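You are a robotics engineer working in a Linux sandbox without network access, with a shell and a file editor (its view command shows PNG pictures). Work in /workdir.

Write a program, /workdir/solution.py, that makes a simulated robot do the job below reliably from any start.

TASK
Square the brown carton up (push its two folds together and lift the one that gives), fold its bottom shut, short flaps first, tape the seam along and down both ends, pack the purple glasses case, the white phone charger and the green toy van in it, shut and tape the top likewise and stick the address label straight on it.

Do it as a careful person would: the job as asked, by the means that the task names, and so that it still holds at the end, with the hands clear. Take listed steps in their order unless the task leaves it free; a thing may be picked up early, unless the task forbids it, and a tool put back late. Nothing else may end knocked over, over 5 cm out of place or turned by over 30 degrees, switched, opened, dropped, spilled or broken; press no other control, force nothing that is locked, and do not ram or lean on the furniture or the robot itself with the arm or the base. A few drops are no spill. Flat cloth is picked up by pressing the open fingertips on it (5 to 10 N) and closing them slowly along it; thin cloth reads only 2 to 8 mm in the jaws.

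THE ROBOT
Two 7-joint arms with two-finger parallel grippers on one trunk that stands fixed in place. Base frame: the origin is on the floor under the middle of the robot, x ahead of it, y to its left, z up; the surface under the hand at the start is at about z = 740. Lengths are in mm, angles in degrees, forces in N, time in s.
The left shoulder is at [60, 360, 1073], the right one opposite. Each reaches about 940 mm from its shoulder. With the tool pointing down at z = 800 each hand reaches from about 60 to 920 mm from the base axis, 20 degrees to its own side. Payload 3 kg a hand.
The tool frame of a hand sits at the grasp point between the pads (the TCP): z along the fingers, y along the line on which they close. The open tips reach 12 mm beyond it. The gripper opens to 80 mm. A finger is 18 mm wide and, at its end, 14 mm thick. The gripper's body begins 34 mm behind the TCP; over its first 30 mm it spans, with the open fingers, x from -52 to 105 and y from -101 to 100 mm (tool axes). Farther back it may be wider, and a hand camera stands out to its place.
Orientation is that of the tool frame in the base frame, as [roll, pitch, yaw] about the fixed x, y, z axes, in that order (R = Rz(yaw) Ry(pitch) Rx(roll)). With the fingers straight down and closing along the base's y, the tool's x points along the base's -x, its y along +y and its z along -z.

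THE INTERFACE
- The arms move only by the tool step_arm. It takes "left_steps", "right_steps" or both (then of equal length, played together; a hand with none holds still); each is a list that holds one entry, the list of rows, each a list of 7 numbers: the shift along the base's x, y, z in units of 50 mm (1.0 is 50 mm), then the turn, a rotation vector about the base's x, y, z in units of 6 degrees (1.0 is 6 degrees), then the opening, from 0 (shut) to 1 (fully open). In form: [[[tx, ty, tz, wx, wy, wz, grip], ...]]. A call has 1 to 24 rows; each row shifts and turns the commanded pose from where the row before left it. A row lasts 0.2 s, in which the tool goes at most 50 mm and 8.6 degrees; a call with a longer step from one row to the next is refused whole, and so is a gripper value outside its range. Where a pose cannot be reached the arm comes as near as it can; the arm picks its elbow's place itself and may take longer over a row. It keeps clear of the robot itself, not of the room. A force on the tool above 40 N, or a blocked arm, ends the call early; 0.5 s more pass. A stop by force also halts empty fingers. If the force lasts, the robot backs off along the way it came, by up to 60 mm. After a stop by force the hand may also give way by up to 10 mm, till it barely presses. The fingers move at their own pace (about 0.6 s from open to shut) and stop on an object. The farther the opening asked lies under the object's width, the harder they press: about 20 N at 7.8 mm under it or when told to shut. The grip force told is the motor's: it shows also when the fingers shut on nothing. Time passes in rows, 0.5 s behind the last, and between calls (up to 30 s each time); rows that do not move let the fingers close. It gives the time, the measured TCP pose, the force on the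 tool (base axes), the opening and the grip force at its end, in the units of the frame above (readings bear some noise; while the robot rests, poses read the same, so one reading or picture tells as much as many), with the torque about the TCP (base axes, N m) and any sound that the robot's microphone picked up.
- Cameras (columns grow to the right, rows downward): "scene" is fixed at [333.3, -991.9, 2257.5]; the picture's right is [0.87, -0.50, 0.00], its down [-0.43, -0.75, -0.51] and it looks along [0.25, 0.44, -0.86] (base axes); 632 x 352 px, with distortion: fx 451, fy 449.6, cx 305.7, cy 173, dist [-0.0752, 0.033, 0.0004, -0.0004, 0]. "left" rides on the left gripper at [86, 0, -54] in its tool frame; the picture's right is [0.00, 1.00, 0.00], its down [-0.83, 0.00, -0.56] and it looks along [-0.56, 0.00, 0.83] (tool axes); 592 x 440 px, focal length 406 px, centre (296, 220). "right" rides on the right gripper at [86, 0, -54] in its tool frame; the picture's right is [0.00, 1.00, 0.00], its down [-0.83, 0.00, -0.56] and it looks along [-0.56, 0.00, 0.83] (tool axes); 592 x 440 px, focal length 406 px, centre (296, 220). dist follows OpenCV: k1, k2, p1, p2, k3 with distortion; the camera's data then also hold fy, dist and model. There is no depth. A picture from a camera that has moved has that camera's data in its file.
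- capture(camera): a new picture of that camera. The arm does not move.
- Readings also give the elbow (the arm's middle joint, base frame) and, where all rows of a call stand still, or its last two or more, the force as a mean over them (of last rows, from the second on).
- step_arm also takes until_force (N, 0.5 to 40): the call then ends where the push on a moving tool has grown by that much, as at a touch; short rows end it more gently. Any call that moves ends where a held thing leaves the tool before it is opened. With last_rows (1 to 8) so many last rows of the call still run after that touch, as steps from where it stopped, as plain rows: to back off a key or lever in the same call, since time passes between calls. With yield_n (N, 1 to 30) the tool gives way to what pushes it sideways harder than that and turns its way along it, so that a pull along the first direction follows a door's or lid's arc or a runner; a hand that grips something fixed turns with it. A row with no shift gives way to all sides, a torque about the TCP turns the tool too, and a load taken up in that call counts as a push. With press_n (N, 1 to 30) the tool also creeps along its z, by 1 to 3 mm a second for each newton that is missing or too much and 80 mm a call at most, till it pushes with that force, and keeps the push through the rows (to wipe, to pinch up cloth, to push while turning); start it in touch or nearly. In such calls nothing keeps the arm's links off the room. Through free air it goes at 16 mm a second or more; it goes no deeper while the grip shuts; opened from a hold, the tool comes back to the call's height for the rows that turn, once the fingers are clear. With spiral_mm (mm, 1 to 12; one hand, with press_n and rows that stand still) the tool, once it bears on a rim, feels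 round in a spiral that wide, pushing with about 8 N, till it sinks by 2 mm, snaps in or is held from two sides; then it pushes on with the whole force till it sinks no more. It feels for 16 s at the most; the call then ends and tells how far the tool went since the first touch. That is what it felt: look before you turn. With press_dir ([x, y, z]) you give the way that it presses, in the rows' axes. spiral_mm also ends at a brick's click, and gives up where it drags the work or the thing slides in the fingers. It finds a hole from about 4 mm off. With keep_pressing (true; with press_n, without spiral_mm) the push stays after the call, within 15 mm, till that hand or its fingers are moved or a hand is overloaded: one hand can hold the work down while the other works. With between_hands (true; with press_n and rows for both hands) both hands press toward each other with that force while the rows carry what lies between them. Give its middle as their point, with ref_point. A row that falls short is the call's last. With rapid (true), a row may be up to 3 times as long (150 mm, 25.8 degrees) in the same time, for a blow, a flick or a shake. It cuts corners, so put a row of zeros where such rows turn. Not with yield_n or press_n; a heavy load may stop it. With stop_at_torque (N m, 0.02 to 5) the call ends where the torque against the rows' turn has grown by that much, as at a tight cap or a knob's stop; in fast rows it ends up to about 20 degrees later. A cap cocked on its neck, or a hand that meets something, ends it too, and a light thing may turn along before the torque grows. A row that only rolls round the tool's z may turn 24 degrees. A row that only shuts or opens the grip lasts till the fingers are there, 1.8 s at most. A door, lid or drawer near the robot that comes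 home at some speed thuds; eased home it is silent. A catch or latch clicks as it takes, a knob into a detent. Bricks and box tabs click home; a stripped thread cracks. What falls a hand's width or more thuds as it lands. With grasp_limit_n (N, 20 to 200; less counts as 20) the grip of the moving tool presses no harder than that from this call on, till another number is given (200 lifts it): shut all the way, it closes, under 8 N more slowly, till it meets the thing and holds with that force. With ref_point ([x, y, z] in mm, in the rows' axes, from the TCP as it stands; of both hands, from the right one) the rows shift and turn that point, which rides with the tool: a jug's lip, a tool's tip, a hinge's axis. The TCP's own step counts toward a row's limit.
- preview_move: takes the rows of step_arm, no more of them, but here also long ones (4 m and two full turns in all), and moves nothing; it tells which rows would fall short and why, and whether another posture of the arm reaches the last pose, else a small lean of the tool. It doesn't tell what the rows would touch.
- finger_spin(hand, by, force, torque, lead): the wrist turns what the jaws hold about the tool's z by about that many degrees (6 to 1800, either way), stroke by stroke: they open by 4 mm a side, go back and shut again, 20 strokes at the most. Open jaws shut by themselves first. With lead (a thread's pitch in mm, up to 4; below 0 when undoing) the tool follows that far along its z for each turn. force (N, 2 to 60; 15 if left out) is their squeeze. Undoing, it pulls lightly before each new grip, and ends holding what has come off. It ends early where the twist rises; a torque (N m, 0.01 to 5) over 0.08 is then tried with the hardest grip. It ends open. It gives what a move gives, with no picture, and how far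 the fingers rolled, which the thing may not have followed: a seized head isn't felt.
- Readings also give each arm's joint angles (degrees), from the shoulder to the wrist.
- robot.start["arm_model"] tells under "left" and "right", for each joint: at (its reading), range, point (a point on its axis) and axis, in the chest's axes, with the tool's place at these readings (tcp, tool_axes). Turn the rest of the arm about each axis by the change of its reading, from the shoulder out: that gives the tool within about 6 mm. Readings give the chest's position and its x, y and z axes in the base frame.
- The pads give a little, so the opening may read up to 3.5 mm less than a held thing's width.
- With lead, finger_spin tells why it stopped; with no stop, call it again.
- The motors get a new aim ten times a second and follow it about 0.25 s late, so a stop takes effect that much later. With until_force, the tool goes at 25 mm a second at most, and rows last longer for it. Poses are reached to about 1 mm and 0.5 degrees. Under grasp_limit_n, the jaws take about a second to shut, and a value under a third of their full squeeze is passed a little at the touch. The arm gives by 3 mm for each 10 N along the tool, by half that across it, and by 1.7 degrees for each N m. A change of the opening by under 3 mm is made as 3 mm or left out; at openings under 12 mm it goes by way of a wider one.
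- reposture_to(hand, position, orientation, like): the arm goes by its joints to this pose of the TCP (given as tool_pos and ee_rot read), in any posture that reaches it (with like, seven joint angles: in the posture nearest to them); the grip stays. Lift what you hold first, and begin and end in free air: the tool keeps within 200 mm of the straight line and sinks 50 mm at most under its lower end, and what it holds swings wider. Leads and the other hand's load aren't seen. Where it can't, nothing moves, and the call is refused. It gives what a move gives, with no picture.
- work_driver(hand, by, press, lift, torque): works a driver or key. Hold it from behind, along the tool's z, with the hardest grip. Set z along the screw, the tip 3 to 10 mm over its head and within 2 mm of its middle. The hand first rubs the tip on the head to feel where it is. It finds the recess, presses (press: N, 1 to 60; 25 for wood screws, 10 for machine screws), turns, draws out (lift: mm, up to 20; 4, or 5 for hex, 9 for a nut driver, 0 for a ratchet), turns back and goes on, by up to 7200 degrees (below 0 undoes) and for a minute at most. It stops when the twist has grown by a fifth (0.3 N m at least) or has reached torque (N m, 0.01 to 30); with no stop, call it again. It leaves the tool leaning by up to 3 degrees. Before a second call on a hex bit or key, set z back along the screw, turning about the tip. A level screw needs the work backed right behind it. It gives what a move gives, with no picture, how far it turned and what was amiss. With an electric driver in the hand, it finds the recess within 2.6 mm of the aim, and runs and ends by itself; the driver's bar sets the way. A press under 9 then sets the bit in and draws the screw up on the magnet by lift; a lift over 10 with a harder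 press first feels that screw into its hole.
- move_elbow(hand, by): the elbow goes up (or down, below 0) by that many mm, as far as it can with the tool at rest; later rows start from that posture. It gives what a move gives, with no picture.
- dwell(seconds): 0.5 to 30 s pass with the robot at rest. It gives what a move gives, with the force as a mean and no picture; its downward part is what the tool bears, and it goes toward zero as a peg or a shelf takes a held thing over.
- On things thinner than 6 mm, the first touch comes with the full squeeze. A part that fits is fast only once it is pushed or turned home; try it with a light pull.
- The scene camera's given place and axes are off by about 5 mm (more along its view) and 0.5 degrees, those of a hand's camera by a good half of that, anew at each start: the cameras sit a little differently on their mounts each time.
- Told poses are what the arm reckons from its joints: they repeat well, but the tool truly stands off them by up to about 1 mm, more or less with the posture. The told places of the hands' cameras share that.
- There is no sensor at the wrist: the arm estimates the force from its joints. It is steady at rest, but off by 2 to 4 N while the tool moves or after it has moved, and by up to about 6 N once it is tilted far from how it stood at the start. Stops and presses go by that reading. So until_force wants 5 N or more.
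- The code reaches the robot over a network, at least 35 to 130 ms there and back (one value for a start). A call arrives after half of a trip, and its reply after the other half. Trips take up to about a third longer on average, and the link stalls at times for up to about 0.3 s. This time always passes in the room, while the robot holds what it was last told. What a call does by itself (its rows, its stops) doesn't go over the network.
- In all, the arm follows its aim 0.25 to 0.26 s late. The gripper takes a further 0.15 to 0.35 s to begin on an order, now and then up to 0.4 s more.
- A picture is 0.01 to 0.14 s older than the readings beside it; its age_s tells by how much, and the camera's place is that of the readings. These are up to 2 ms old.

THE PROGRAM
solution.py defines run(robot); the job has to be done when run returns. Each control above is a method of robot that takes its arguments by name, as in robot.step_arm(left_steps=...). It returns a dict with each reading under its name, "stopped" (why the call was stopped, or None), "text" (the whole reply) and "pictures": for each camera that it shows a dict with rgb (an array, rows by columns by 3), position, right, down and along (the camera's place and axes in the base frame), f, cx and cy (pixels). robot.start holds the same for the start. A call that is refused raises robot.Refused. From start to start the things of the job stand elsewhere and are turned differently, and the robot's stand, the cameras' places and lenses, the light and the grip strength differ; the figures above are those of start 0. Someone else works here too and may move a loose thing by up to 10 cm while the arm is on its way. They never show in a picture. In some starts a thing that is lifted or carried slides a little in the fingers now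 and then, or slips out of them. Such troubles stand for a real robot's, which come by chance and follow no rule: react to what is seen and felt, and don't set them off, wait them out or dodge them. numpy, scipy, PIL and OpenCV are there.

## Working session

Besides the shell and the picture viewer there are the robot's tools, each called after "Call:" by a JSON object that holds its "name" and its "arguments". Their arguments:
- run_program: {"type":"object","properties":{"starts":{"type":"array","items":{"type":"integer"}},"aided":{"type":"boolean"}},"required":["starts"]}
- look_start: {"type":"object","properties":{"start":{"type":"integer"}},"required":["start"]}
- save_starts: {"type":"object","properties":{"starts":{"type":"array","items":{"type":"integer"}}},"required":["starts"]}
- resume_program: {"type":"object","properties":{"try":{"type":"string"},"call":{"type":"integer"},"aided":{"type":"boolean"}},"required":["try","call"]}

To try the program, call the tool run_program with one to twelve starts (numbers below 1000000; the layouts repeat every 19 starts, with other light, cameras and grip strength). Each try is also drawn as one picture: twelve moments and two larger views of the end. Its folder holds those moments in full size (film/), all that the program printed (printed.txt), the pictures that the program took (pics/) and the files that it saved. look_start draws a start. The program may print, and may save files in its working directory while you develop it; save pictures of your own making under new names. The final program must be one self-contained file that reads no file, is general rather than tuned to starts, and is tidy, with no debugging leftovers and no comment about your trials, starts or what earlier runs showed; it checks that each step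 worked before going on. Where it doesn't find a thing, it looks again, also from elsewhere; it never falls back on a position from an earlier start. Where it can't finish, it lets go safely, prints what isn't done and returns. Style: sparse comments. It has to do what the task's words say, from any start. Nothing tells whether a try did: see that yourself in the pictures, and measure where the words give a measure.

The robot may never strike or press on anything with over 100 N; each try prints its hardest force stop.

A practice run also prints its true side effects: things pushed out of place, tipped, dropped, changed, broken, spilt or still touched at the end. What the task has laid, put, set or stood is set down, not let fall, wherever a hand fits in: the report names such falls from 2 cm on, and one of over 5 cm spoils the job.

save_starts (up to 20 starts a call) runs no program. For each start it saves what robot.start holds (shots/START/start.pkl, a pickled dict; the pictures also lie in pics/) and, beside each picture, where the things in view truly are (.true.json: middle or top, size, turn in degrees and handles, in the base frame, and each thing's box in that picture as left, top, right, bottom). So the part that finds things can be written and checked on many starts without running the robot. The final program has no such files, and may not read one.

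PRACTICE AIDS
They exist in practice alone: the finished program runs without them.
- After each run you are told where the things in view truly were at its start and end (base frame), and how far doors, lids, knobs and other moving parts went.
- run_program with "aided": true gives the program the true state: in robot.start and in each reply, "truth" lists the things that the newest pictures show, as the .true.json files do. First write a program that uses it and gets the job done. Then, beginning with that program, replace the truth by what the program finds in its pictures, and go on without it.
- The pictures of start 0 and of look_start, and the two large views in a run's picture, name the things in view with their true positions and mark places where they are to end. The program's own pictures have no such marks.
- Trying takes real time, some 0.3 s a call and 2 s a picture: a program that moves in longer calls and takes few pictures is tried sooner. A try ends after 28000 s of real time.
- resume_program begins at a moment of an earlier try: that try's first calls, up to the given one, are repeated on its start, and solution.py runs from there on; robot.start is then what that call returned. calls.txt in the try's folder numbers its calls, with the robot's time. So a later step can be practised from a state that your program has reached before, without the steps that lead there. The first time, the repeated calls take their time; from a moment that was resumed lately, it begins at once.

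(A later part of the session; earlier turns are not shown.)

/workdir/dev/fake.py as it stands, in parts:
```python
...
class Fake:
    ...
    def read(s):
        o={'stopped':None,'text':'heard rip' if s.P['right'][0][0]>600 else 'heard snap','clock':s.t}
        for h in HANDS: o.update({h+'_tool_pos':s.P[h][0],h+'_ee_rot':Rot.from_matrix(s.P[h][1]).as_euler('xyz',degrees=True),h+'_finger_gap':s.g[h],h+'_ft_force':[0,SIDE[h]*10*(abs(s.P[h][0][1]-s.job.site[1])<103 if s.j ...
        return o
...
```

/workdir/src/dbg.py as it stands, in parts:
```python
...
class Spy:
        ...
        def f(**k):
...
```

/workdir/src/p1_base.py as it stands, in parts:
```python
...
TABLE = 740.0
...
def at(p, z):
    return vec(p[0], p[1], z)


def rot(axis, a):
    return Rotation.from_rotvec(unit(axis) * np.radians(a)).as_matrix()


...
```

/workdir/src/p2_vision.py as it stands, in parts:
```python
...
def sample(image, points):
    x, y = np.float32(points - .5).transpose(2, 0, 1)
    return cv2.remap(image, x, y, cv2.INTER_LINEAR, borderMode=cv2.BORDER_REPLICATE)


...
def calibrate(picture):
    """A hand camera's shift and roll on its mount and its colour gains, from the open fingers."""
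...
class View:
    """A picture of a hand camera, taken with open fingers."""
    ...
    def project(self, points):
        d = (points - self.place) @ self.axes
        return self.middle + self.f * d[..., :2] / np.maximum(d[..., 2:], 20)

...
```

```bash
cd /workdir; sed -n 431,843p src/p4_job.py; cat src/dbg.py src/mk.py
```

```text
    # ------------------------------------------------------------ taping

    def find_gun(self):
        def hover(pose):
            p, R = on_gun(pose)
            return {'right': (p + R @ vec(25, 0, -170), R)}

        return self.close_in(GUN, hover, 1000)

    def grip_gun(self, pose, rear=0):
        p, R = on_gun(pose, rear)
        self.arms.move('right', (p - 60 * R[:, 2], R, 50))
        if not self.take('right', p, R, GUN_HANDLE, 50, 0):
            return False
        self.gun_home = pose if self.gun_home is None else self.gun_home
        self.loads['right'] = *on_gun(handy(self.gun_home), rear), GUN_HANDLE, 50, 130
        return True

    def slide_gun(self, pose, goal):
        """Slides the gun over the table, held as far back on its handle as the reach needs."""
        rear = next((r for r in range(0, 100, 5) if min(reach_left('right', *on_gun(q, r)) for q in (pose, goal)) > 8), 100)
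        if self.grip_gun(pose, rear):
            self.arms.move('right', on_gun(goal, rear), step=10, turn=3)
            self.release('right', 50, 130)
            self.pose['tape gun'] = goal

    def take_gun(self):
        """Tips the gun up on its nose to lift it, as it could sag if held level; gives how it looked in the hand."""
        for _ in range(5):
            pose = self.find_gun()
            (p, R), nose = on_gun(pose), placed(GUN_NOSE, pose)
            if reach_left('right', p, R) < 5:
                self.slide_gun(pose, handy(pose))
            elif self.grip_gun(pose):
                looks = self.view('right').held_gun()
                tips = [rot(level(pose[2] + 90), pitch) for pitch in range(5, 56, 5)]
                way = [(within_reach('right', nose + T @ (p - nose), T @ R, 15), T @ R) for T in tips]
                self.arms.move('right', *way, (way[-1][0] + 40 * Z,), step=20)
                return looks
        raise Trouble('the tape gun could not be picked up')

    def return_gun(self):
        self.put('right')
        for _ in range(2):
            pose = self.find_gun()
            if np.hypot(*(pose - self.gun_home)[:2]) < 15 and abs(wrap(pose[2] - self.gun_home[2])) < 10:
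                break
            self.slide_gun(pose, self.gun_home)
        self.gun_home = None

    def tape(self, shape, rim):
        """Lays one strip up the far end, along the seam and down the near end, and cuts it off."""
        a = self.arms
        top, far, near = rim + 1.5 * BOARD, LONG / 2 + BOARD, -LONG / 2 - BOARD
        middle, G = self.watch(shape, top)
        middle, along, across = at(middle, top), G @ X, G @ Y

        def gun(x, z, pitch, y=0):
            axes = G @ np.column_stack([(cos(pitch), 0, -sin(pitch)), (sin(pitch), 0, cos(pitch)), -Y])
            return middle + G @ vec(x, y, z) + axes @ (GUN_GRIP - GUN_ROLLER), axes @ GUN_HOLD

        span = middle - (80 - max(0, self.near_edge + 95 - middle[0])) * along
        a.go(left=a.path('left', span + 100 * Z, down(-along), 80), right=[(a.p('right') - 130 * Y,)])
        a.move('left', (span + 7 * Z,), step=10)
        a.bear_down('left')
        self.busy.add('left')
        for regrips_left in (2, 1, 0):
            plate, handle = self.take_gun()
            way = (at(middle, max(1000, top + 72)) + vec(80, -340, 0), gun(0, 0, 60)[1]), gun(far + 40, -20, 92, -140)
            a.move('right', *way, gun(far + 22, -50, 95), turn=7)
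            plate_now, handle_now = self.view('right').held_gun()
            if not regrips_left or (abs(plate_now - plate) < 16 and abs(handle_now - handle) < .15 * handle):
                break
            a.move('right', gun(far + 40, 20, 95), gun(far + 40, 20, 92, -140), way[0], turn=7)
            self.put('right')
        for press in (1, -3, -7):
            a.heard = ''
            a.move('right', gun(far + 15, -51, 97), step=8)
            a.move('right', gun(far + press, -43, 97), gun(far + press, -23, 97), step=4)
            if a.heard.endswith('rip'):
                break
            a.move('right', gun(far + 20, -23, 97), step=8)
        else:
            raise Trouble('the tape did not take')
        a.move('right', gun(far + 2 + press, -4, 97), gun(far + 5, 7, 95), gun(far + 3, 14, 92), step=5)
        a.move('right', gun(far - 8, 15, 88), gun(far - 20, 12, 85), step=4, turn=3)
        a.move('right', gun(far - 55, 11, 82), step=6)
        R = down(across, -45)
        p = middle + 62 * across - R @ vec(9, 0, 12)
        a.move('left', (a.p('left') + 30 * Z,), (a.p('left') + 130 * across + 70 * Z,),
               (p + 30 * across + 60 * Z, R, 80), (p + 6 * Z,), step=25)
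        a.move('left', (p - 4 * Z,), step=4)
        a.bear_down('left', 18)
        a.move('right', gun(far - 100, 10, 45), gun(0, 8, 32), step=8, turn=4)
        a.move('right', gun(near + 5, 8, 32), step=10)
        a.move('right', gun(near - 3, 9, 29), gun(near - 10, 8, 25), gun(near - 15, 4, 21), gun(near - 16, -3, 17),
               gun(near - 14, -7, 17), step=4, turn=3)
        a.move('right', gun(near - 7, -9, 17), gun(near - 7, -31, 17), step=6)
        a.heard = ''
        for pitch, z in ((35, -35), (48, -38), (53, -38), (58, -38), (62, -38)):
            a.move('right', gun(near + 5 - max(12, 27 * cos(112 - pitch)), z, pitch), step=6, turn=3)
            if a.heard.endswith('snap'):
                break
        else:
            raise Trouble('the tape was not cut')
        a.move('right', gun(near - 35, -42, pitch), step=6)
        a.move('right', gun(near - 40, 45, 60), gun(near + 20, 70, 40, -260))
        self.return_gun()
        self.release('left', 80, 70)
        self.pose['carton'] = np.r_[self.pose['carton'][:3], 88, 88]
        self.check_tails(middle, G)
        self.watch(shape, top)
        if min(self.pose['carton'][3:]) < 72:
            raise Trouble('the tape does not hold the flaps shut')

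    def check_tails(self, middle, G):
        """Looks at both end walls for the tape, which is redder than the card beside it."""
        ends = {'left': -G @ X, 'right': G @ X}
        views = self.look_from({h: (middle + 150 * out + 60 * SIDE[h] * Y + 90 * Z, down(out)) for h, out in ends.items()},
                               middle[2] + 90)
        for view, out in zip(views, ends.values()):
            wall = middle + (LONG / 2 + BOARD) * out
            tape, card = (view.redness(wall + block((0,), ys, (-14, -20, -26, -32)) @ G.T) for ys in ((-8, 0, 8), (-62, -50, 50, 62)))
            if tape - card < .08:
                raise Trouble('the tape does not run down both ends')

    def tape_bottom(self):
        self.tape(BOTTOM_UP, HIGH_RIM)

    def tape_top(self):
        self.tape(SHUT_BOX, LOW_RIM)

    # ------------------------------------------------------------ packing

    def turn_over(self):
        """Takes the carton between both hands by its long walls and rolls it onto its taped bottom."""
        a = self.arms
        middle, G = self.watch(BOTTOM_UP, HIGH_RIM + BOARD)
        shy_of_label = np.clip(self.site[0] + 175 - self.pose['label'][0], 0, 25)
        start, end = at(middle, TABLE + 112), at(self.site, TABLE + 76) - shy_of_label * X

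        def hug(centre, G, roll, squeeze=7):
            lean = np.interp(roll, (0, 70, 110, 180), (12, 0, 0, -13))
            camera, corner, poses = G @ rot(Y, roll) @ -Z, -9 if lean > 0 else 9, []
            for s in (1, -1):
                out = s * G @ Y
                R = frame(camera * sin(lean) - out * cos(lean), camera)
                contact = centre + (HALF_SHORT + BOARD / 2 - squeeze) * out + corner * camera
                poses.append((contact - R @ vec(corner, 0, 12), R, 80))
            return poses

        a.both([[(p + 230 * Z, down(SIDE[h] * Y, -25)) for h, (p, _, _) in zip(HANDS, hug(start, G, 0, -70))],
                hug(start + 70 * Z, G, 0, -45), hug(start + 40 * Z, G, 0, -12), hug(start, G, 0, -12)])
        free = a.force('left') - a.force('right')
        a.both([hug(start, G, 0)], step=5)
        high, self.carriers = at(middle, TABLE + 205), HANDS
        a.both([hug(high, G, 0)], step=15)
        if (a.force('left') - a.force('right') - free)[1] < 12:
            raise Trouble('the carton is not held between the hands')
        way = []
        for roll in range(10, 181, 10):
            k = roll / 180
            way.append(hug(high + at(end - start, 0) * k, rot(Z, self.pose['carton'][2] * (1 - k) + self.seam * k), roll))
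        a.both(way, step=20, turn=6)
        G = rot(Z, self.seam)
        a.both([hug(end + 12 * Z, G, 180)], step=20)
        a.both([hug(end - 2 * Z, G, 180), hug(end - Z, G, 180, -10)], step=4)
        self.carriers = ()
        a.both([hug(end + 30 * Z, G, 180, -70), hug(end + 200 * Z, G, 180, -110)])
        a.both([[(at(end, 1120) + vec(-30, s * 260, 0), down(-s * Y)) for s in (1, -1)]])
        self.pose['carton'] = np.r_[end[:2], self.seam, 0, 0, 0, 0]

    def spread_top(self):
        """Bends both long top flaps outward to make room for the hand."""
        a = self.arms
        for _ in range(3):
            middle, G = self.watch(OPEN_BOX, LOW_RIM + FLAP)
            angles = self.pose['carton'][3:5]
            if max(angles) < -35:
                return

            def pushing(angle, r, lift=0):
                poses = []
                for s, k in zip((1, -1), np.broadcast_to(angle, 2)):
                    out = s * G @ Y
                    R = down(out, -12)
                    contact = (at(middle, LOW_RIM + BOARD + lift) + HALF_SHORT * out + r * (Z * cos(k) + out * sin(k))
                               + BOARD / 2 * (Z * sin(k) - out * cos(k)))
                    poses.append((contact - R @ vec(9, 0, 12), R, 0))
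                return poses

            first = np.minimum(-angles - 12, 20)
            a.both([pushing(first, 66, 80), pushing(first, 66)], step=25)
            a.both([pushing(k, 62) for k in (25, 45, 65, 82, 97, 75, 50, 35)] + [pushing(35, 62, 70)], step=12)
            self.pose['carton'][3:5] = -48
        raise Trouble('the top flaps do not stay open')

    def within(self, x, z):
        """The left hand in the open carton. It is nearly as long, so it has to tilt to reach far off the middle."""
        pose, tilt = self.pose['carton'], np.interp(x, (-23, -18, 0), (14, 6, 0))
        return placed(vec(x, -7, z), pose), rot(level(pose[2] + 90), tilt) @ down(level(pose[2] - 90), Item.LEAN)

    def along_carton(self, item):
        return at(self.pose[item.name][:2] - self.pose['carton'][:2], 0) @ level(self.pose['carton'][2])

    def set_in(self, item, x):
        """Sets an item down in the carton, this far from its middle."""
        a = self.arms
        for _ in range(3):
            others = self.others(item.name, open=self.pose['carton'])
            if self.pick(item, others, True, OVER_FLAPS):
                break
            self.park(item, others, self.site[1] + 200, OVER_FLAPS)
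        else:
            raise Trouble(f'there is no room to take the {item.name}')
        self.lifted.add(item.name)
        a.move('left', (at(a.p('left'), OVER_FLAPS),))
        self.watch(OPEN_BOX, LOW_RIM + FLAP, ('right',), 280)
        a.travel('left', *self.within(0, OVER_FLAPS - TABLE))
        p, R = self.within(x, 0)
        tilt = angle_between(R, a.R('left'))
        height = BOARD + item.grip * cos(tilt) + item.width / 2 * sin(tilt)
        if a.move('left', self.within(0, height + 40), self.within(x, height + 18), (p + (height + 10) * Z,),
                  step=10, turn=3, until_force=10):
            raise Trouble(f'the {item.name} does not go in')
        self.lower('left', p + height * Z)
        self.release('left', item.gap - (0 if x else 10), 22)

    def push_aside(self, item, end):
        """Lowers the shut fingers beside an item in the carton and opens them, which pushes it toward that end."""
        a, z, x = self.arms, 36, -18 * end - 2
        a.move('left', self.within(0, 75), (*self.within(x, 75), 0, 5), step=20, turn=4)
        a.move('left', self.within(x, z), step=10, until_force=10)
        a.move('left', (None, None, 54, 5), (*self.within(5 * end - 3, z), 54), (None, None, 80, 4),
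               (*self.within(0, z + 12), 60), step=6)

    def look_in(self, item):
        """Whether the item is seen in the carton."""
        a = self.arms
        if a.p('left')[2] < LOW_RIM:
            a.move('left', (*self.within(0, 95), 80), step=30)
        p, R = self.within(0, OVER_FLAPS + 30 - TABLE)
        a.travel('left', p + 220 * Y, R, 80, OVER_FLAPS)
        self.watch(OPEN_BOX, LOW_RIM + FLAP, ('right',), 280)
        views = self.apart_from_its_like(item.shape, self.look_from({'left': self.within(0, OVER_FLAPS + 30 - TABLE)}))
        carton = self.pose['carton']
        guesses = [np.r_[placed(vec(x, y, 0), carton)[:2], carton[2] + turn]
                   for x in range(-90, 91, 20) for y in (-35, 0, 35) for turn in range(0, 360, 45)]
        guesses.sort(key=lambda q: -item.shape.score(views, q))
        score, pose = max((item.shape.fit(views, q) for q in guesses[:4]), key=lambda fit: fit[0])
        if score > .45:
            self.pose[item.name] = pose
        return score > .45

    def pack(self, item, x):
        """Packs an item in the carton's middle or, set down at x on a short flap, at that end."""
        end = np.sign(x)
        if item.name in self.lifted and self.look_in(item):
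            end = abs(end) * np.sign(self.along_carton(item))
        else:
            self.set_in(item, x)
        for _ in range(2):
            if end:
                self.push_aside(item, end)
            if not self.look_in(item):
                raise Trouble(f'the {item.name} is not seen in the carton')
            if not end or self.along_carton(item) * end > item.width / 2 + 40:
                return
        raise Trouble(f'the {item.name} is in the way in the carton')

    def pack_case(self):
        self.pack(ITEMS[0], -23)

    def pack_charger(self):
        self.pack(ITEMS[1], -18 * np.sign(self.along_carton(ITEMS[0])))

    def pack_van(self):
        self.pack(ITEMS[2], 0)

    # ------------------------------------------------------------ labelling

    def label_pinch(self, pose, z):
        """The pose that holds the label's near third bent up, the rest lying at this pose and height."""
        d = level(pose[2])
        R = frame(d * cos(50) - Z * sin(50), np.cross(Z, d))
        return at(pose, z) - 19 * d - 35 * R[:, 2], R

    def peel_label(self):
        a = self.arms

        def hover(pose):
            d = level(pose[2])
            return {'left': (at(pose, TABLE + 215) - 110 * d, down(-d))}

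        pose = self.close_in(LABEL, hover, TABLE + 215)
        d = level(pose[2])
        p, R = self.label_pinch(pose, TABLE + 75.5)
        astride = at(pose, TABLE + 74) - 41 * d - 12 * R[:, 2]
        a.move('left', (astride - 25 * d + 110 * Z, R, 28), (astride - 25 * d + 45 * Z,))
        if a.move('left', (astride - 25 * d,), (astride,), until_force=12):
            raise Trouble('something is in the way to the label')
        a.move('left', (p, R, 0, 6), (None, None, 0, 4))
        a.move('left', (p - 10 * d + 40 * Z,), step=6)
        a.move('left', (p - 50 * d + 150 * Z,), step=12)
        if LABEL.score([self.view('left')], pose) > .5:
            raise Trouble('the label did not come off its feeder')
        self.busy.add('left')

    def stick_label(self):
        a = self.arms
        top = LOW_RIM + 1.5 * BOARD
        middle, G = self.watch(SHUT_BOX, top, ('right',), 200)
        along, across = G @ X, G @ Y
        centre = at(middle, top) - 13 * along - 43 * across
        p, R = self.label_pinch(np.r_[centre[:2], self.pose['carton'][2]], top + 1)
        press = down(along, -18)

        def pressing(x, y, z):
            return centre + G @ vec(x, y, z) - press @ vec(9, 0, 12), press

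        if 'left' in self.busy:
            a.go(left=[(p + 12 * along + 110 * Z, R)], right=a.path('right', *pressing(90, -160, 170), 80))
            a.move('left', (p + 14 * along + 62 * Z,), step=15)
            a.move('left', (p + 10 * along + 25 * Z,), (p,), step=5)
            a.move('right', pressing(90, -68, 110), pressing(70, -68, 50), pressing(46, -68, 8), step=30)
            a.move('right', pressing(46, -68, -5), step=4)
            self.busy.discard('left')
            a.move('left', (None, None, 14, 4), (p - 8 * along - 8 * Z,), (p - 60 * along - 8 * Z,), step=4)
            a.move('left', (p - 90 * along + 60 * Z,), (p + vec(-90, 260, 120),))
            a.move('right', pressing(46, -68, 25), step=15)
        else:
            a.go(left=[(at(middle, 1100) + 300 * Y,)], right=a.path('right', *pressing(42, 0, 100), 30))
        for x in (42, 4, -22, -44):
            a.move('right', (*pressing(x, 0, 25), 30), pressing(x, 0, 6), step=20)
            a.move('right', pressing(x, 0, -5), (None, None, None, 2), pressing(x, 0, 6), pressing(x, 0, 25), step=5)
        self.pose['label'] = np.r_[centre[:2], self.pose['carton'][2]]
        self.watch(STUCK_LABEL, top)
        if abs(wrap(self.pose['label'][2] - self.pose['carton'][2], 180)) > 6:
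            raise Trouble('the label is askew')

    # ------------------------------------------------------------ the whole

    def steps(self):
        return (('find the things', self.survey), ('make room', self.clear_table), ('open the carton', self.erect),
                ('square it and fold its short bottom flaps', self.fold_bottom_short_flaps),
                ('fold its long bottom flaps', self.fold_bottom_long_flaps), ('tape the bottom', self.tape_bottom),
                ('turn the carton over', self.turn_over), ('spread its top flaps', self.spread_top),
                ('pack the case', self.pack_case), ('pack the charger', self.pack_charger), ('pack the van', self.pack_van),
                ('fold the short top flaps', self.fold_top_short_flaps), ('fold the long top flaps', self.fold_top_long_flaps),
                ('tape the top', self.tape_top), ('peel the label off', self.peel_label),
                ('stick the label on', self.stick_label))

    def loaded(self, h):
        return h in self.loads and self.arms.gap(h) > 10

    def put_back(self, h):
        a = self.arms
        with suppress(Trouble):
            clear = at(a.p(h), max(a.p(h)[2], 1000) + 60)
            a.move(h, (clear,), (clear + SIDE[h] * max(0, 260 - SIDE[h] * (clear - self.site)[1]) * Y,), step=25)
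            return self.put(h, over=TABLE + 230)
        with suppress(Trouble):
            if self.loaded(h):
                p, R, *_ = self.loads[h]
                a.reposture(h, p - 280 * R[:, 2], R)
                self.put(h)

    def let_go(self):
        """Sets down what the hands hold, but for the label, and lifts them clear. Nothing is let fall."""
        a = self.arms
        with suppress(Trouble):
            if self.carriers:
                a.go(**{h: [(a.p(h) - 150 * Z,)] for h in self.carriers}, until_force=7)
        self.carriers = ()
        for h in HANDS[::-1]:
            if self.loaded(h):
                self.put_back(h)
            if self.loaded(h):
                continue
            with suppress(Trouble):
                if h in self.busy and h not in self.loads and a.gap(h) < 1.5:
                    a.back_off(h, 60)
                else:
                    self.release(h, min(80, a.gap(h) + 25), 60)
            with suppress(Trouble):
                a.move(h, (at(a.p(h), max(a.p(h)[2], 1100)),), step=30)
            with suppress(Trouble):
                if h not in self.busy and a.p(h)[2] > 1050:
                    a.reposture(h, vec(LOOKOUTS[0][h]) + SIDE[h] * 60 * Y, DOWN)

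    def attempt(self, step):
        """Gives a step four tries; where all fail, tells what went wrong."""
        for _ in range(4):
            try:
                return step()
            except Trouble as why:
                trouble = why
                self.let_go()
            if self.loads:
                break
        return trouble


def run(robot):
    job = Job(robot)
    steps = job.steps()
    for i, (_, step) in enumerate(steps):
        trouble = job.attempt(step)
        if trouble:
            print(f'Stopped: {trouble}. Not done:', ', '.join(name for name, _ in steps[i:]))
            return
    print('The carton is packed, taped and labelled.')

# ==== DEV ONLY ====
import pickle, json, sys, base64, traceback, builtins, time
np.set_printoptions(precision=1, suppress=True, linewidth=200)
JOINTS = True
DBG = {'calls': 0, 'truth': {}, 'pics': 0}
def log(*a):
    with open('log.txt', 'a') as f: builtins.print(*a, file=f)
class Spy:
    def __init__(s, r): s._r = r; s.start = r.start; s.Refused = r.Refused; s._t(r.start)
    def _t(s, o):
        t = o.get('truth') or []
        if isinstance(t, dict): t = t['things']
        if t: DBG['truth'] = {x['name']: x for x in t}
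        DBG['last'] = o
    def __getattr__(s, n):
        def f(**k):
            DBG['calls'] += 1
            o = getattr(s._r, n)(**k); s._t(o)
            if n == 'capture':
                p = o['pictures'][k['camera']]; name = 'v%03d%s' % (DBG['calls'], k['camera'][0])
                cv2.imwrite(name + '.png', p['rgb'][..., ::-1])
                json.dump({**{a: np.asarray(v).tolist() for a, v in p.items() if a != 'rgb'}, 'truth': DBG['truth']}, open(name + '.json', 'w'))
            elif n in ('step_arm', 'reposture_to'):
                fr = sys._getframe(1)
                while isinstance(fr.f_locals.get('self'), Arms): fr = fr.f_back
                odd = [l for l in o['text'].split('\n') if l and not l.startswith(('left_', 'right_', 'right j', 'left j', 'chest', 'clock', 'stops so far'))]
                hs = ' '.join('%s %s F%s g%.1f/%.0f' % (h[0].upper(), ','.join('%.0f' % x for x in o[h + '_tool_pos']), ','.join('%.0f' % x for x in o[h + '_ft_force']), o[h + '_finger_gap'], o[h + '_grasp_force']) + (' q' + ','.join('%.0f' % x for x in o[h + '_joint angles']) if JOINTS else '') for h in HANDS if h + '_steps' in k or k.get('hand') == h)
                log('%d t%.0f %s:%d' % (DBG['calls'], o['clock'], fr.f_code.co_name, fr.f_lineno - JOBLINE), hs, angles(), ' '.join(odd)[:150])
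            return o
        return f
def angles():
    T = DBG['truth']; s = ' '.join(''.join(w[0] for w in n.split()[2:]) + '%.0f' % t['now'] for n, t in sorted(T.items()) if 'now' in t and (abs(t['now']) > 2.5 and ('flap' in n or 'left wall' in n) and not ('bottom' in n and abs(t['now'] - 90) < 2) and not ('wall' in n and abs(t['now'] - 89) < 2)))
    return '|' + s + ' ' + carton()
def carton():
    T = DBG['truth']
    for e in ('bottom', 'top'):
        for a, b in (('front', 'back'), ('left', 'right')):
            A_, B_ = T.get(f'brown carton {a} {e} flap'), T.get(f'brown carton {b} {e} flap')
            if A_ and B_:
                c = (vec(A_['pivot']) + vec(B_['pivot'])) / 2
                return '@%.0f,%.0f,%.0f %s%.0f' % (*c, e[0] + a[0], wrap(heading(A_['axis']), 180))
    return ''
TRUE = {'glasses case': 'purple glasses case', 'charger': 'white phone charger', 'toy van': 'green toy van', 'label': 'address label', 'tape gun': 'red tape gun'}
_search = Shape.search
def search(self, views, table, near=None):
    t0 = time.process_time(); s, q = _search(self, views, table, near); t = DBG['truth'].get(TRUE.get(self.name))
    log('   see', self.name, '%.2f' % s, q, 'true', (t['centre'], t['yaw'], t.get('tilt')) if t else angles(), '%.1fs' % (time.process_time() - t0))
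    return s, q
Shape.search = search
def _logged(cls, name, fmt):
    f = getattr(cls, name)
    def g(s, *a, **k):
        r = f(s, *a, **k); log('   ' + fmt(s, r, *a)); return r
    setattr(cls, name, g)
_logged(View, 'held_gun', lambda s, r: 'gun %d %.3f' % r)
_logged(View, 'redness', lambda s, r, p: 'redness %.2f' % r)
_logged(Job, 'look_in', lambda s, r, it: 'look_in %s %s x%.0f true %s' % (r, s.pose[it.name], s.along_carton(it), DBG['truth'].get(TRUE[it.name], {}).get('centre')))
def run(robot):
    robot = Spy(robot); job = Job(robot); steps = job.steps(); first = 0
    if STATES:
        key = min(STATES, key=lambda k: np.abs(vec(k) - np.r_[robot.start['clock'], robot.start['left_tool_pos'], robot.start['right_tool_pos']]).sum())
        st = pickle.loads(base64.b64decode(STATES[key])); first = st.pop('next'); DBG['calls'] = st.pop('calls')
        job.arms.aim, job.arms.grip = st.pop('aim'), st.pop('grip')
        st.pop('holding', None)
        job.__dict__.update(st)
    names = [s.__name__ for _, s in steps]
    if isinstance(first, str): first = names.index(first)
    for i in range(first, len(steps)):
        log('==', names[i])
        def step():
            try: return steps[i][1]()
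            except Exception as why:
                log('FAILED', traceback.format_exc()[-700:] if not isinstance(why, Trouble) else why); builtins.print('FAILED', names[i], why)
                for c in ('scene', 'left', 'right'): robot.capture(camera=c)
                raise
        try:
            if job.attempt(step): return
        except Exception: return
        if SHOTS: robot.capture(camera='scene')
        st = {k: v for k, v in job.__dict__.items() if k not in ('robot', 'arms')}
        st.update(aim=job.arms.aim, grip=job.arms.grip, next=names[i + 1] if i + 1 < len(names) else len(names), calls=DBG['calls'])
        o = job.arms.now
        pickle.dump(((o['clock'], *o['left_tool_pos'], *o['right_tool_pos']), st), open(f'st_{names[i]}.pkl', 'wb'))
        log('== done', names[i], 'call', DBG['calls'], 'real', time.strftime('%H:%M:%S'), 'site', job.site, 'edge', job.near_edge)
        if names[i] == STOP: return
    builtins.print('ALL DONE', round(job.arms.now['clock']))
"""mk.py final | mk.py dev [stop=NAME] [from=RUNGLOB:STAGE] [shots] [letgo]"""
import sys,glob,pickle,base64,py_compile
P=['p1_base','p2_vision','p3_plan','p4_job']
parts=[open(f'/workdir/src/{p}.py').read() for p in P]; s=''.join(parts)
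if sys.argv[1]=='dev':
    o=dict((a.split('=')+[1])[:2] for a in sys.argv[2:]); ST={}
    if 'from' in o:
        g,n=o['from'].split(':')
        for f in sorted(glob.glob(f'/workdir/runs/{g}*/st_{n}.pkl')):
            k,st=pickle.load(open(f,'rb')); ST[k]=base64.b64encode(pickle.dumps(st)).decode(); print(f,'call',st['calls'])
        assert ST
    s+=f"\nSTATES={ST!r}\nSTOP={o.get('stop')!r}\nSHOTS={'shots' in o}\nLETGO={'letgo' in o}\nJOBLINE={sum(p.count(chr(10)) for p in parts[:3])}\n"+open('/workdir/src/dbg.py').read()
    if 'extra' in o: s+=open(o['extra']).read()
open('/workdir/solution.py','w').write(s); py_compile.compile('/workdir/solution.py',doraise=True)
```

```bash
cd /workdir; ls runs | tail -20; dev/lg 049* tape_bottom q | head -90 | cut -c1-190
```

```text
046_start9
047_start114
047_start117
047_start121
047_start127
047_start128
047_start131
048_start115
048_start116
048_start118
048_start119
048_start120
048_start122
048_start124
048_start125
048_start126
048_start130
048_start136
048_start147
049_start119
# 049_start119
== tape_bottom
89 t205 look_from:54 L 620,20,1167 F1,1,0 g80.0/0 q18,21,18,76,-10,87,-54 R 624,-281,1167 F0,0,-1 g80.0/0 q-29,2,39,102,-6,77,-78 |bbf53 fbf48 @650,-133,927 bf0 
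   see carton 0.94 [ 652.7 -130.6   -0.6   54.4   46.3] true |bbf53 fbf48 @650,-133,927 bf0 0.2s
92 t208 tape:494 L 572,-128,1026 F1,1,0 g80.0/0 q36,31,10,82,-5,68,46 R 623,-411,1167 F1,1,-1 g80.0/0 q-34,0,31,104,-5,75,-92 |bbf53 fbf48 @650,-133,927 bf0 
93 t211 tape:495 L 572,-130,941 F-2,0,13 g78.7/0 q36,36,9,87,-6,58,46 | @650,-133,927 bf0 
94 t212 tape:496 L 572,-130,941 F-2,0,15 g78.7/0 q37,36,9,87,-6,58,47 | @650,-133,927 bf0 
95 t212 tape:496 L 572,-130,941 F-2,0,15 g78.7/0 q37,36,9,87,-6,58,47 | @650,-133,927 bf0 
96 t216 look_from:54 R 706,-621,941 F0,1,-1 g80.0/0 q-35,37,17,85,-14,64,-24 | @650,-133,927 bf0 
   see tape gun 0.90 [ 781.6 -580.2    9.5] true ([749.0, -596.0, 769.0], 10.0, 0) 0.0s
98 t217 grip_gun:443 R 720,-618,829 F-1,1,0 g49.9/0 q-33,49,16,82,-18,56,-21 | @650,-133,927 bf0 
99 t220 take:124 R 715,-619,770 F-1,1,1 g49.9/0 q-32,54,14,82,-19,51,-20 | @650,-133,927 bf0 
100 t223 take:125 R 715,-619,770 F0,0,3 g22.0/22 q-32,54,15,81,-19,51,-20 | @650,-133,927 bf0 
101 t224 take:129 R 715,-619,770 F-2,1,2 g22.0/22 q-33,54,15,82,-19,51,-20 | @650,-133,927 bf0 
   gun 82 0.248
103 t228 take_gun:469 R 621,-539,952 F0,4,-4 g22.0/22 q-12,58,5,50,-25,128,-22 | @650,-133,927 bf0 
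104 t233 tape:501 R 851,-168,1064 F-8,0,-4 g22.0/22 q-14,66,30,49,70,82,74 | @650,-134,927 bf0 
105 t234 tape:501 R 850,-133,1055 F-7,0,-3 g22.0/22 q-12,66,30,50,70,79,73 | @650,-134,927 bf0 
   gun 83 0.238
107 t235 tape:509 R 849,-132,1053 F-7,0,-2 g22.0/22 q-12,66,30,50,70,79,74 | @650,-134,927 bf0 
108 t238 tape:510 R 835,-133,1080 F-5,0,-4 g22.0/22 q-14,60,31,59,72,78,72 | @650,-134,927 bf0 
109 t239 tape:513 R 854,-133,1081 F-8,0,-4 g22.0/22 q-11,66,30,48,70,79,78 | @650,-134,927 bf0 
110 t240 tape:509 R 849,-133,1053 F-8,-1,-3 g22.0/22 q-12,66,30,51,70,79,75 | @650,-134,927 bf0 
111 t243 tape:510 R 831,-134,1080 F-5,-1,-4 g22.3/22 q-15,59,32,61,72,78,71 | @650,-134,927 bf0 
112 t244 tape:513 R 854,-133,1081 F-8,-1,-4 g22.0/22 q-11,66,31,48,70,79,78 | @650,-134,927 bf0 
113 t246 tape:509 R 849,-133,1052 F-8,0,-3 g22.0/23 q-12,66,31,50,70,79,75 | @650,-134,927 bf0 
114 t248 tape:510 R 828,-133,1080 F-4,-2,-4 g22.6/22 q-16,58,32,62,72,77,71 | @650,-134,927 bf0 heard: rip
115 t251 tape:516 R 821,-134,1122 F-7,0,-4 g22.0/22 q-17,53,33,65,72,77,70 | @650,-134,927 bf0 
116 t254 tape:517 R 776,-133,1124 F-7,-1,-2 g22.0/22 q-22,45,36,80,75,77,56 | @650,-134,927 bf0 
117 t256 tape:518 R 731,-132,1125 F-6,0,4 g22.0/22 q-27,37,38,93,79,77,48 | @650,-133,927 bf0 heard: snap, rip
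118 t262 tape:521 L 652,-65,948 F1,-3,1 g80.0/0 q-4,40,40,100,32,30,-90 | @650,-133,927 bf0 
119 t263 tape:523 L 652,-65,944 F-1,-2,11 g80.0/0 q-4,40,41,100,32,30,-91 | @650,-133,927 bf0 
120 t264 tape:524 L 652,-65,944 F-2,-1,17 g80.0/0 q-4,40,41,100,32,30,-91 | @650,-133,927 bf0 
121 t264 tape:524 L 652,-65,944 F-3,0,19 g80.0/0 q-4,40,41,100,32,30,-91 | @650,-134,927 bf0 
122 t270 tape:525 R 553,-130,1080 F-6,0,2 g22.0/22 q-38,13,42,129,86,86,-9 | @650,-134,927 bf0 heard: rip
123 t271 tape:525 R 519,-129,1061 F-7,0,1 g22.3/22 q-38,9,42,135,87,87,-21 | @650,-134,927 bf0 heard: rip
124 t274 tape:526 R 400,-128,1061 F-6,0,1 g22.3/22 q-40,-14,42,157,95,101,-24 | @650,-134,927 bf0 heard: rip, rip
125 t279 tape:527 R 352,-128,1006 F-10,0,-3 g22.0/22 q-38,-11,43,164,94,98,-48 | @650,-134,927 bf0 
126 t281 tape:529 R 359,-128,982 F-11,0,-3 g22.9/22 q-39,-2,44,161,91,92,-52 | @650,-134,927 bf0 heard: rip, rip
127 t283 tape:532 R 394,-129,1025 F-8,0,-4 g22.9/22 q-39,-6,42,157,93,96,-28 | @650,-134,927 bf0 
128 t285 tape:532 R 427,-128,1047 F-8,0,-4 g22.9/22 q-38,-5,41,152,94,96,-10 | @650,-134,927 bf0 
129 t287 tape:532 R 439,-128,1054 F-8,-1,-3 g22.9/22 q-38,-4,41,150,94,95,-4 | @650,-134,927 bf0 heard: snap
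130 t288 tape:537 R 413,-128,1051 F-7,1,-3 g22.9/22 q-37,-9,40,155,95,98,-5 | @650,-134,927 bf0 
131 t291 tape:538 R 431,-387,1140 F-8,1,-3 g22.6/22 q-54,-3,18,135,63,121,-9 | @650,-134,927 bf0 
132 t294 put:139 R 726,-616,896 F0,0,-5 g22.0/22 q-30,44,13,80,-13,62,-23 | @650,-134,927 bf0 
133 t296 lower:115 R 715,-618,780 F1,1,-1 g22.0/22 q-29,52,10,83,-14,50,-22 | @650,-134,927 bf0 
134 t297 lower:116 R 716,-619,773 F0,2,-1 g22.0/22 q-29,53,10,82,-14,50,-23 | @650,-133,927 bf0 TOUCH
135 t300 release:146 R 726,-616,902 F0,1,-1 g49.9/0 q-29,42,12,81,-12,62,-24 | @651,-134,927 bf0 
136 t302 look_from:54 R 703,-620,940 F0,2,1 g80.0/0 q-30,36,11,85,-10,64,-26 | @652,-134,927 bf0 
   see tape gun 0.91 [ 784.6 -579.6    9.2] true ([752.0, -595.0, 769.0], 10.0, 0) 0.0s
138 t305 release:146 L 653,-16,992 F-1,-2,0 g80.0/0 q-12,32,44,105,34,36,-93 | @652,-134,927 bf0 
139 t310 look_from:54 L 503,-69,1018 F0,-1,0 g80.0/0 q30,15,15,107,-4,58,46 R 793,-231,1017 F0,0,0 g80.0/0 q-15,45,39,68,-29,75,-141 | @652,-134,927 bf0 
140 t312 look_from:54 L 503,-68,1018 F-1,0,-1 g80.0/0 q30,15,15,107,-4,58,46 R 802,-192,1017 F0,0,1 g80.0/0 q-10,51,41,59,-31,79,-154 | @652,-134,927 bf0 
   redness 0.47
   redness 0.25
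   redness 0.50
   redness 0.49
FAILED the tape does not run down both ends
146 t314 release:146 R 802,-192,1077 F-1,0,-1 g80.0/0 q-6,50,40,50,-30,88,-156 | @652,-134,927 bf0 
147 t315 let_go:817 R 801,-191,1099 F-1,0,0 g80.0/0 q-4,51,40,44,-30,92,-157 | @652,-134,927 bf0 
148 t319 let_go:820 R 536,-490,1176 F0,0,0 g80.0/0 q-17,-12,2,117,0,75,-16 | @652,-134,927 bf0 
149 t322 release:146 L 504,-69,1078 F0,1,-2 g80.0/0 q30,12,16,102,-3,66,46 | @652,-134,927 bf0 
150 t322 let_go:817 L 504,-69,1100 F0,0,-2 g80.0/0 q29,12,16,100,-3,69,46 | @652,-134,927 bf0 
151 t324 let_go:820 L 536,169,1176 F0,0,-1 g80.0/0 q16,-9,5,113,1,76,21 | @652,-134,927 bf0 
152 t329 look_from:54 L 622,21,1167 F1,0,-1 g80.0/0 q25,20,9,76,-7,86,-56 R 622,-280,1167 F1,0,0 g80.0/0 q-2,1,12,102,-6,77,-78 | @652,-134,927 bf0 
   see carton 0.94 [ 653.3 -132.5   -0.1   88.9   92.3] true | @652,-134,927 bf0 0.1s
155 t333 tape:494 L 573,-131,1027 F0,-1,-1 g80.0/0 q42,31,2,81,-1,68,44 R 622,-409,1167 F1,0,0 g80.0/0 q-8,0,5,104,-6,75,-92 | @652,-134,927 bf0 
156 t335 tape:495 L 573,-132,941 F-2,0,12 g80.0/0 q42,36,2,86,-2,58,45 | @652,-135,927 bf0 
157 t336 tape:496 L 573,-132,941 F-3,1,15 g80.0/0 q42,36,2,86,-2,58,45 | @652,-136,927 bf0 
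158 t337 tape:496 L 573,-132,941 F-3,1,15 g80.0/0 q42,36,2,86,-2,58,45 | @652,-136,927 bf0 
159 t340 look_from:54 R 706,-618,941 F0,0,0 g80.0/0 q-15,36,-8,85,2,64,-32 | @652,-136,927 bf0 
   see tape gun 0.92 [ 784.5 -579.4    9.3] true ([752.0, -595.0, 769.0], 10.0, 0) 0.0s
161 t342 grip_gun:443 R 720,-616,829 F-1,0,1 g49.9/0 q-16,48,-6,82,3,55,-31 | @652,-136,927 bf0 
162 t345 take:124 R 715,-617,770 F0,1,1 g49.9/0 q-16,54,-6,82,3,50,-31 | @652,-136,927 bf0 
163 t347 take:125 R 715,-617,769 F-1,1,0 g22.0/22 q-16,54,-6,82,3,50,-31 | @652,-136,927 bf0 
164 t348 take:129 R 715,-617,769 F1,0,0 g22.0/22 q-16,54,-6,82,3,50,-31 | @652,-136,927 bf0 
   gun 89 0.249
166 t352 take_gun:469 R 618,-537,952 F-1,4,-5 g22.0/22 q-3,58,-14,52,-13,126,-28 | @652,-136,927 bf0 
167 t358 tape:501 R 849,-167,1062 F-8,0,-3 g22.0/22 q-8,63,14,50,83,88,72 | @652,-136,927 bf0 
168 t359 tape:501 R 848,-131,1056 F-8,0,-3 g22.0/22 q-5,64,15,50,83,85,73 | @652,-136,927 bf0 
   gun 88 0.238
170 t360 tape:509 R 848,-132,1053 F-7,0,-4 g22.0/22 q-5,64,15,50,83,85,74 | @652,-136,927 bf0 
171 t362 tape:510 R 834,-132,1082 F-3,0,-4 g22.3/22 q-7,57,16,58,84,84,72 | @652,-136,927 bf0 
172 t363 tape:513 R 852,-131,1081 F-7,-1,-3 g22.0/22 q-5,63,15,48,83,84,77 | @652,-136,927 bf0 
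173 t365 tape:509 R 848,-132,1052 F-8,0,-3 g22.0/22 q-5,64,16,50,83,84,74 | @652,-136,927 bf0 
174 t367 tape:510 R 831,-132,1080 F-4,0,-4 g22.9/22 q-7,56,16,60,83,84,71 | @652,-136,927 bf0 
175 t369 tape:513 R 853,-131,1081 F-8,0,-3 g22.0/22 q-5,64,16,47,82,84,77 | @652,-136,927 bf0 
176 t370 tape:509 R 848,-132,1053 F-8,-1,-3 g22.0/22 q-6,64,16,50,82,84,74 | @652,-136,927 bf0 
177 t373 tape:510 R 826,-132,1081 F-4,0,-4 g23.2/22 q-7,54,15,62,85,84,70 | @652,-136,927 bf0 heard: rip
178 t375 tape:516 R 820,-132,1122 F-6,0,-3 g22.0/22 q-7,50,16,64,85,84,69 | @652,-136,927 bf0 
```

```bash
cd /workdir; ls runs/049*/ | head -80; cat dev/mm.py; cat dev/tails.py; cat dev/lg
```

```text
calls.txt
film
film.png
log.txt
pics
printed.txt
solution.py
v090l.json
v090l.png
v091r.json
v091r.png
v097r.json
v097r.png
v102r.json
v102r.png
v106r.json
v106r.png
v137r.json
v137r.png
v141l.json
v141l.png
v142r.json
v142r.png
v143s.json
v143s.png
v144l.json
v144l.png
v145r.json
v145r.png
v153l.json
v153l.png
v154r.json
v154r.png
v160r.json
v160r.png
v165r.json
v165r.png
v169r.json
v169r.png
v195s.json
v195s.png
v196l.json
v196l.png
v197r.json
v197r.png
v210l.json
v210l.png
v211r.json
v211r.png
v217r.json
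v217r.png
v222r.json
v222r.png
v225r.json
v225r.png
v251s.json
v251s.png
v252l.json
v252l.png
v253r.json
v253r.png
v266l.json
v266l.png
v267r.json
v267r.png
v273r.json
v273r.png
v278r.json
v278r.png
v281r.json
v281r.png
v304s.json
v304s.png
v305l.json
v305l.png
v306r.json
v306r.png
import sys,glob,os
from PIL import Image,ImageDraw
# usage: mm.py cols scale glob...
os.path.exists("/workdir/pics/m.png") and os.remove("/workdir/pics/m.png")
cols=int(sys.argv[1]); sc=float(sys.argv[2]); fs=[]
for n in sys.argv[3:]: fs+=sorted(glob.glob(f'/workdir/runs/{n}.png'))
ims=[Image.open(f).convert('RGB') for f in fs]
w=int(max(i.width for i in ims)*sc); h=int(max(i.height for i in ims)*sc)
M=Image.new('RGB',(w*cols,h*((len(ims)+cols-1)//cols)))
for j,(f,im) in enumerate(zip(fs,ims)):
    im=im.resize((int(im.width*sc),int(im.height*sc)),Image.LANCZOS); ImageDraw.Draw(im).text((3,3),f[14:-4].replace('start',''),fill=(255,255,0))
    M.paste(im,(w*(j%cols),h*(j//cols)))
M.save('/workdir/pics/m.png'); print(len(ims),M.size)
"""tails.py RUNGLOB : rectified end walls from the check_tails pictures"""
import sys,glob,json,re
for f in('p1_base','p2_vision'): exec(open(f'/workdir/src/{f}.py').read())
def load(f):
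    j=json.load(open(f[:-4]+'.json')); j['rgb']=cv2.imread(f)[...,::-1]; return j
rows=[]
for d in sorted(glob.glob(f'/workdir/runs/{sys.argv[1]}*')):
    L=open(d+'/log.txt').read().split('\n'); cal={h:calibrate(load(sorted(glob.glob(f'{d}/v*{h}.png'))[0])) for h in 'lr'}; tiles=[]
    for i,l in enumerate(L):
        if l.startswith(('   tail','   redness')) and not L[i-1].startswith(('   tail','   redness')):
            n=int(L[i-1].split()[0]); see=next(x for x in L[i:] if 'see carton' in x); q=[float(x) for x in re.search(r'\[(.*?)\]',see)[1].split()]
            stage=[x for x in L[:i] if x.startswith('== ') and 'done' not in x][-1]
            top=(HIGH_RIM if 'bottom' in stage else LOW_RIM)+1.5*BOARD; G=rot(Z,q[2])
            for k,h,s in ((1,'l',-1),(2,'r',1)):
                v=View(load(f'{d}/v{n+k:03d}{h}.png'),cal[h]); zz,yy=np.mgrid[10:-110:-1,-60:60:1.]
                P=np.stack([zz*0+s*123.5,yy,zz],-1)@G.T+at(q,top); im=sample(v.rgb,v.project(P))
                red=np.log((im[...,0]+.005)/(im[...,1]+.005)); c=red[:,50:70].mean(1)-np.r_[red[:,5:25].T,red[:,95:115].T].mean(0)
                on=c>.5*np.median(c[22:38]); end=next((k for k in range(22,120) if not on[k:k+3].any()),120)-10
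                im=np.uint8(np.clip(im/im[20:].mean()*110,0,255))[...,::-1].copy()
                for z in (0,25,50,75): cv2.line(im,(0,10+z),(10,10+z),(255,255,255))
                cv2.putText(im,f'{d[-3:]} {stage[8]}{"nf"[s>0]} {end}',(2,116),0,.4,(0,255,255)); tiles.append(im)
    if tiles: rows.append(np.hstack((tiles+[tiles[0]*0]*6)[:6]))
rows+=[rows[0]*0]*(len(rows)%2)
cv2.imwrite('/workdir/pics/m.png',np.hstack([np.vstack(rows[:len(rows)//2]),np.vstack(rows[len(rows)//2:])]))
#!/usr/bin/env python3
"""lg RUNGLOB [stage[,stage]|-] [q]   ; '-' = summary only"""
import sys,glob,re
for d in sorted(glob.glob(f'/workdir/runs/{sys.argv[1]}*')):
    print('#',d.split('/')[-1]); L=open(d+'/log.txt').read().split('\n'); want=sys.argv[2].split(',') if sys.argv[2:] else None; cur=None; last=''
    if want==['last']: want=[[l.split()[1] for l in L if l.startswith('== ') and 'done' not in l][-1]]
    for i,l in enumerate(L):
        if l.startswith('== ') and not l.startswith('== done'): cur=l.split()[1]
        if 'q' not in sys.argv[3:]: l=re.sub(r' q-?\d+(,-?\d+){6}','',l)
        l=re.sub(r'stopped in row (\d+) \((\w+) hand\): the force on the tool changed.*','TOUCH',l).replace('-0,','0,').replace('-0 ','0 ')
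        if want==['-']:
            if l.startswith('FAILED') or 'stopped' in l or 'reach' in l: print(cur,l[:220])
            elif l.startswith('== done'): last+=' %s:%s'%(l.split()[2],l.split()[4])
            elif l.startswith('   see') and float(re.search(r' (-?\d\.\d\d) ',l)[1])<.78: print(cur,l[:150])
        elif want is None or cur in want: print(l[:210])
    if last: print(last)
```

```bash
cd /workdir; cat > dev/t_plate.py <<'E'
import sys,glob,json
for f in('p1_base','p2_vision'): exec(open(f'/workdir/src/{f}.py').read())
def load(f):
    j=json.load(open(f[:-4]+'.json')); j['rgb']=cv2.imread(f)[...,::-1]; return j
d='/workdir/runs/049_start119/'
cal=calibrate(load(d+'v091r.png')); v=View(load(d+'v097r.png'),cal); q=(781.6,-580.2,9.5)
tiles=[]
for z in (3,55):
    yy,xx=np.mgrid[70:-100:-1/3,-200:140:1/3]
    P=np.stack([xx,yy,xx*0+z],-1)@rot(Z,q[2]).T+at(q,TABLE); im=sample(v.rgb,v.project(P))
    im=np.uint8(np.clip(im/im.mean()*110,0,255))[...,::-1].copy()
    for x in range(-200,141,20):
        for y in range(-100,71,20): cv2.circle(im,(3*(x+200),3*(70-y)),1,(0,255,255),-1)
        cv2.putText(im,str(x),(3*(x+200),12),0,.35,(0,255,255))
    for y in range(-100,71,20): cv2.putText(im,str(y),(0,3*(70-y)),0,.35,(0,255,255))
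    tiles.append(im)
cv2.imwrite('/workdir/pics/m.png',np.vstack(tiles))
E
python3 dev/t_plate.py
```

```text
(no output)
```

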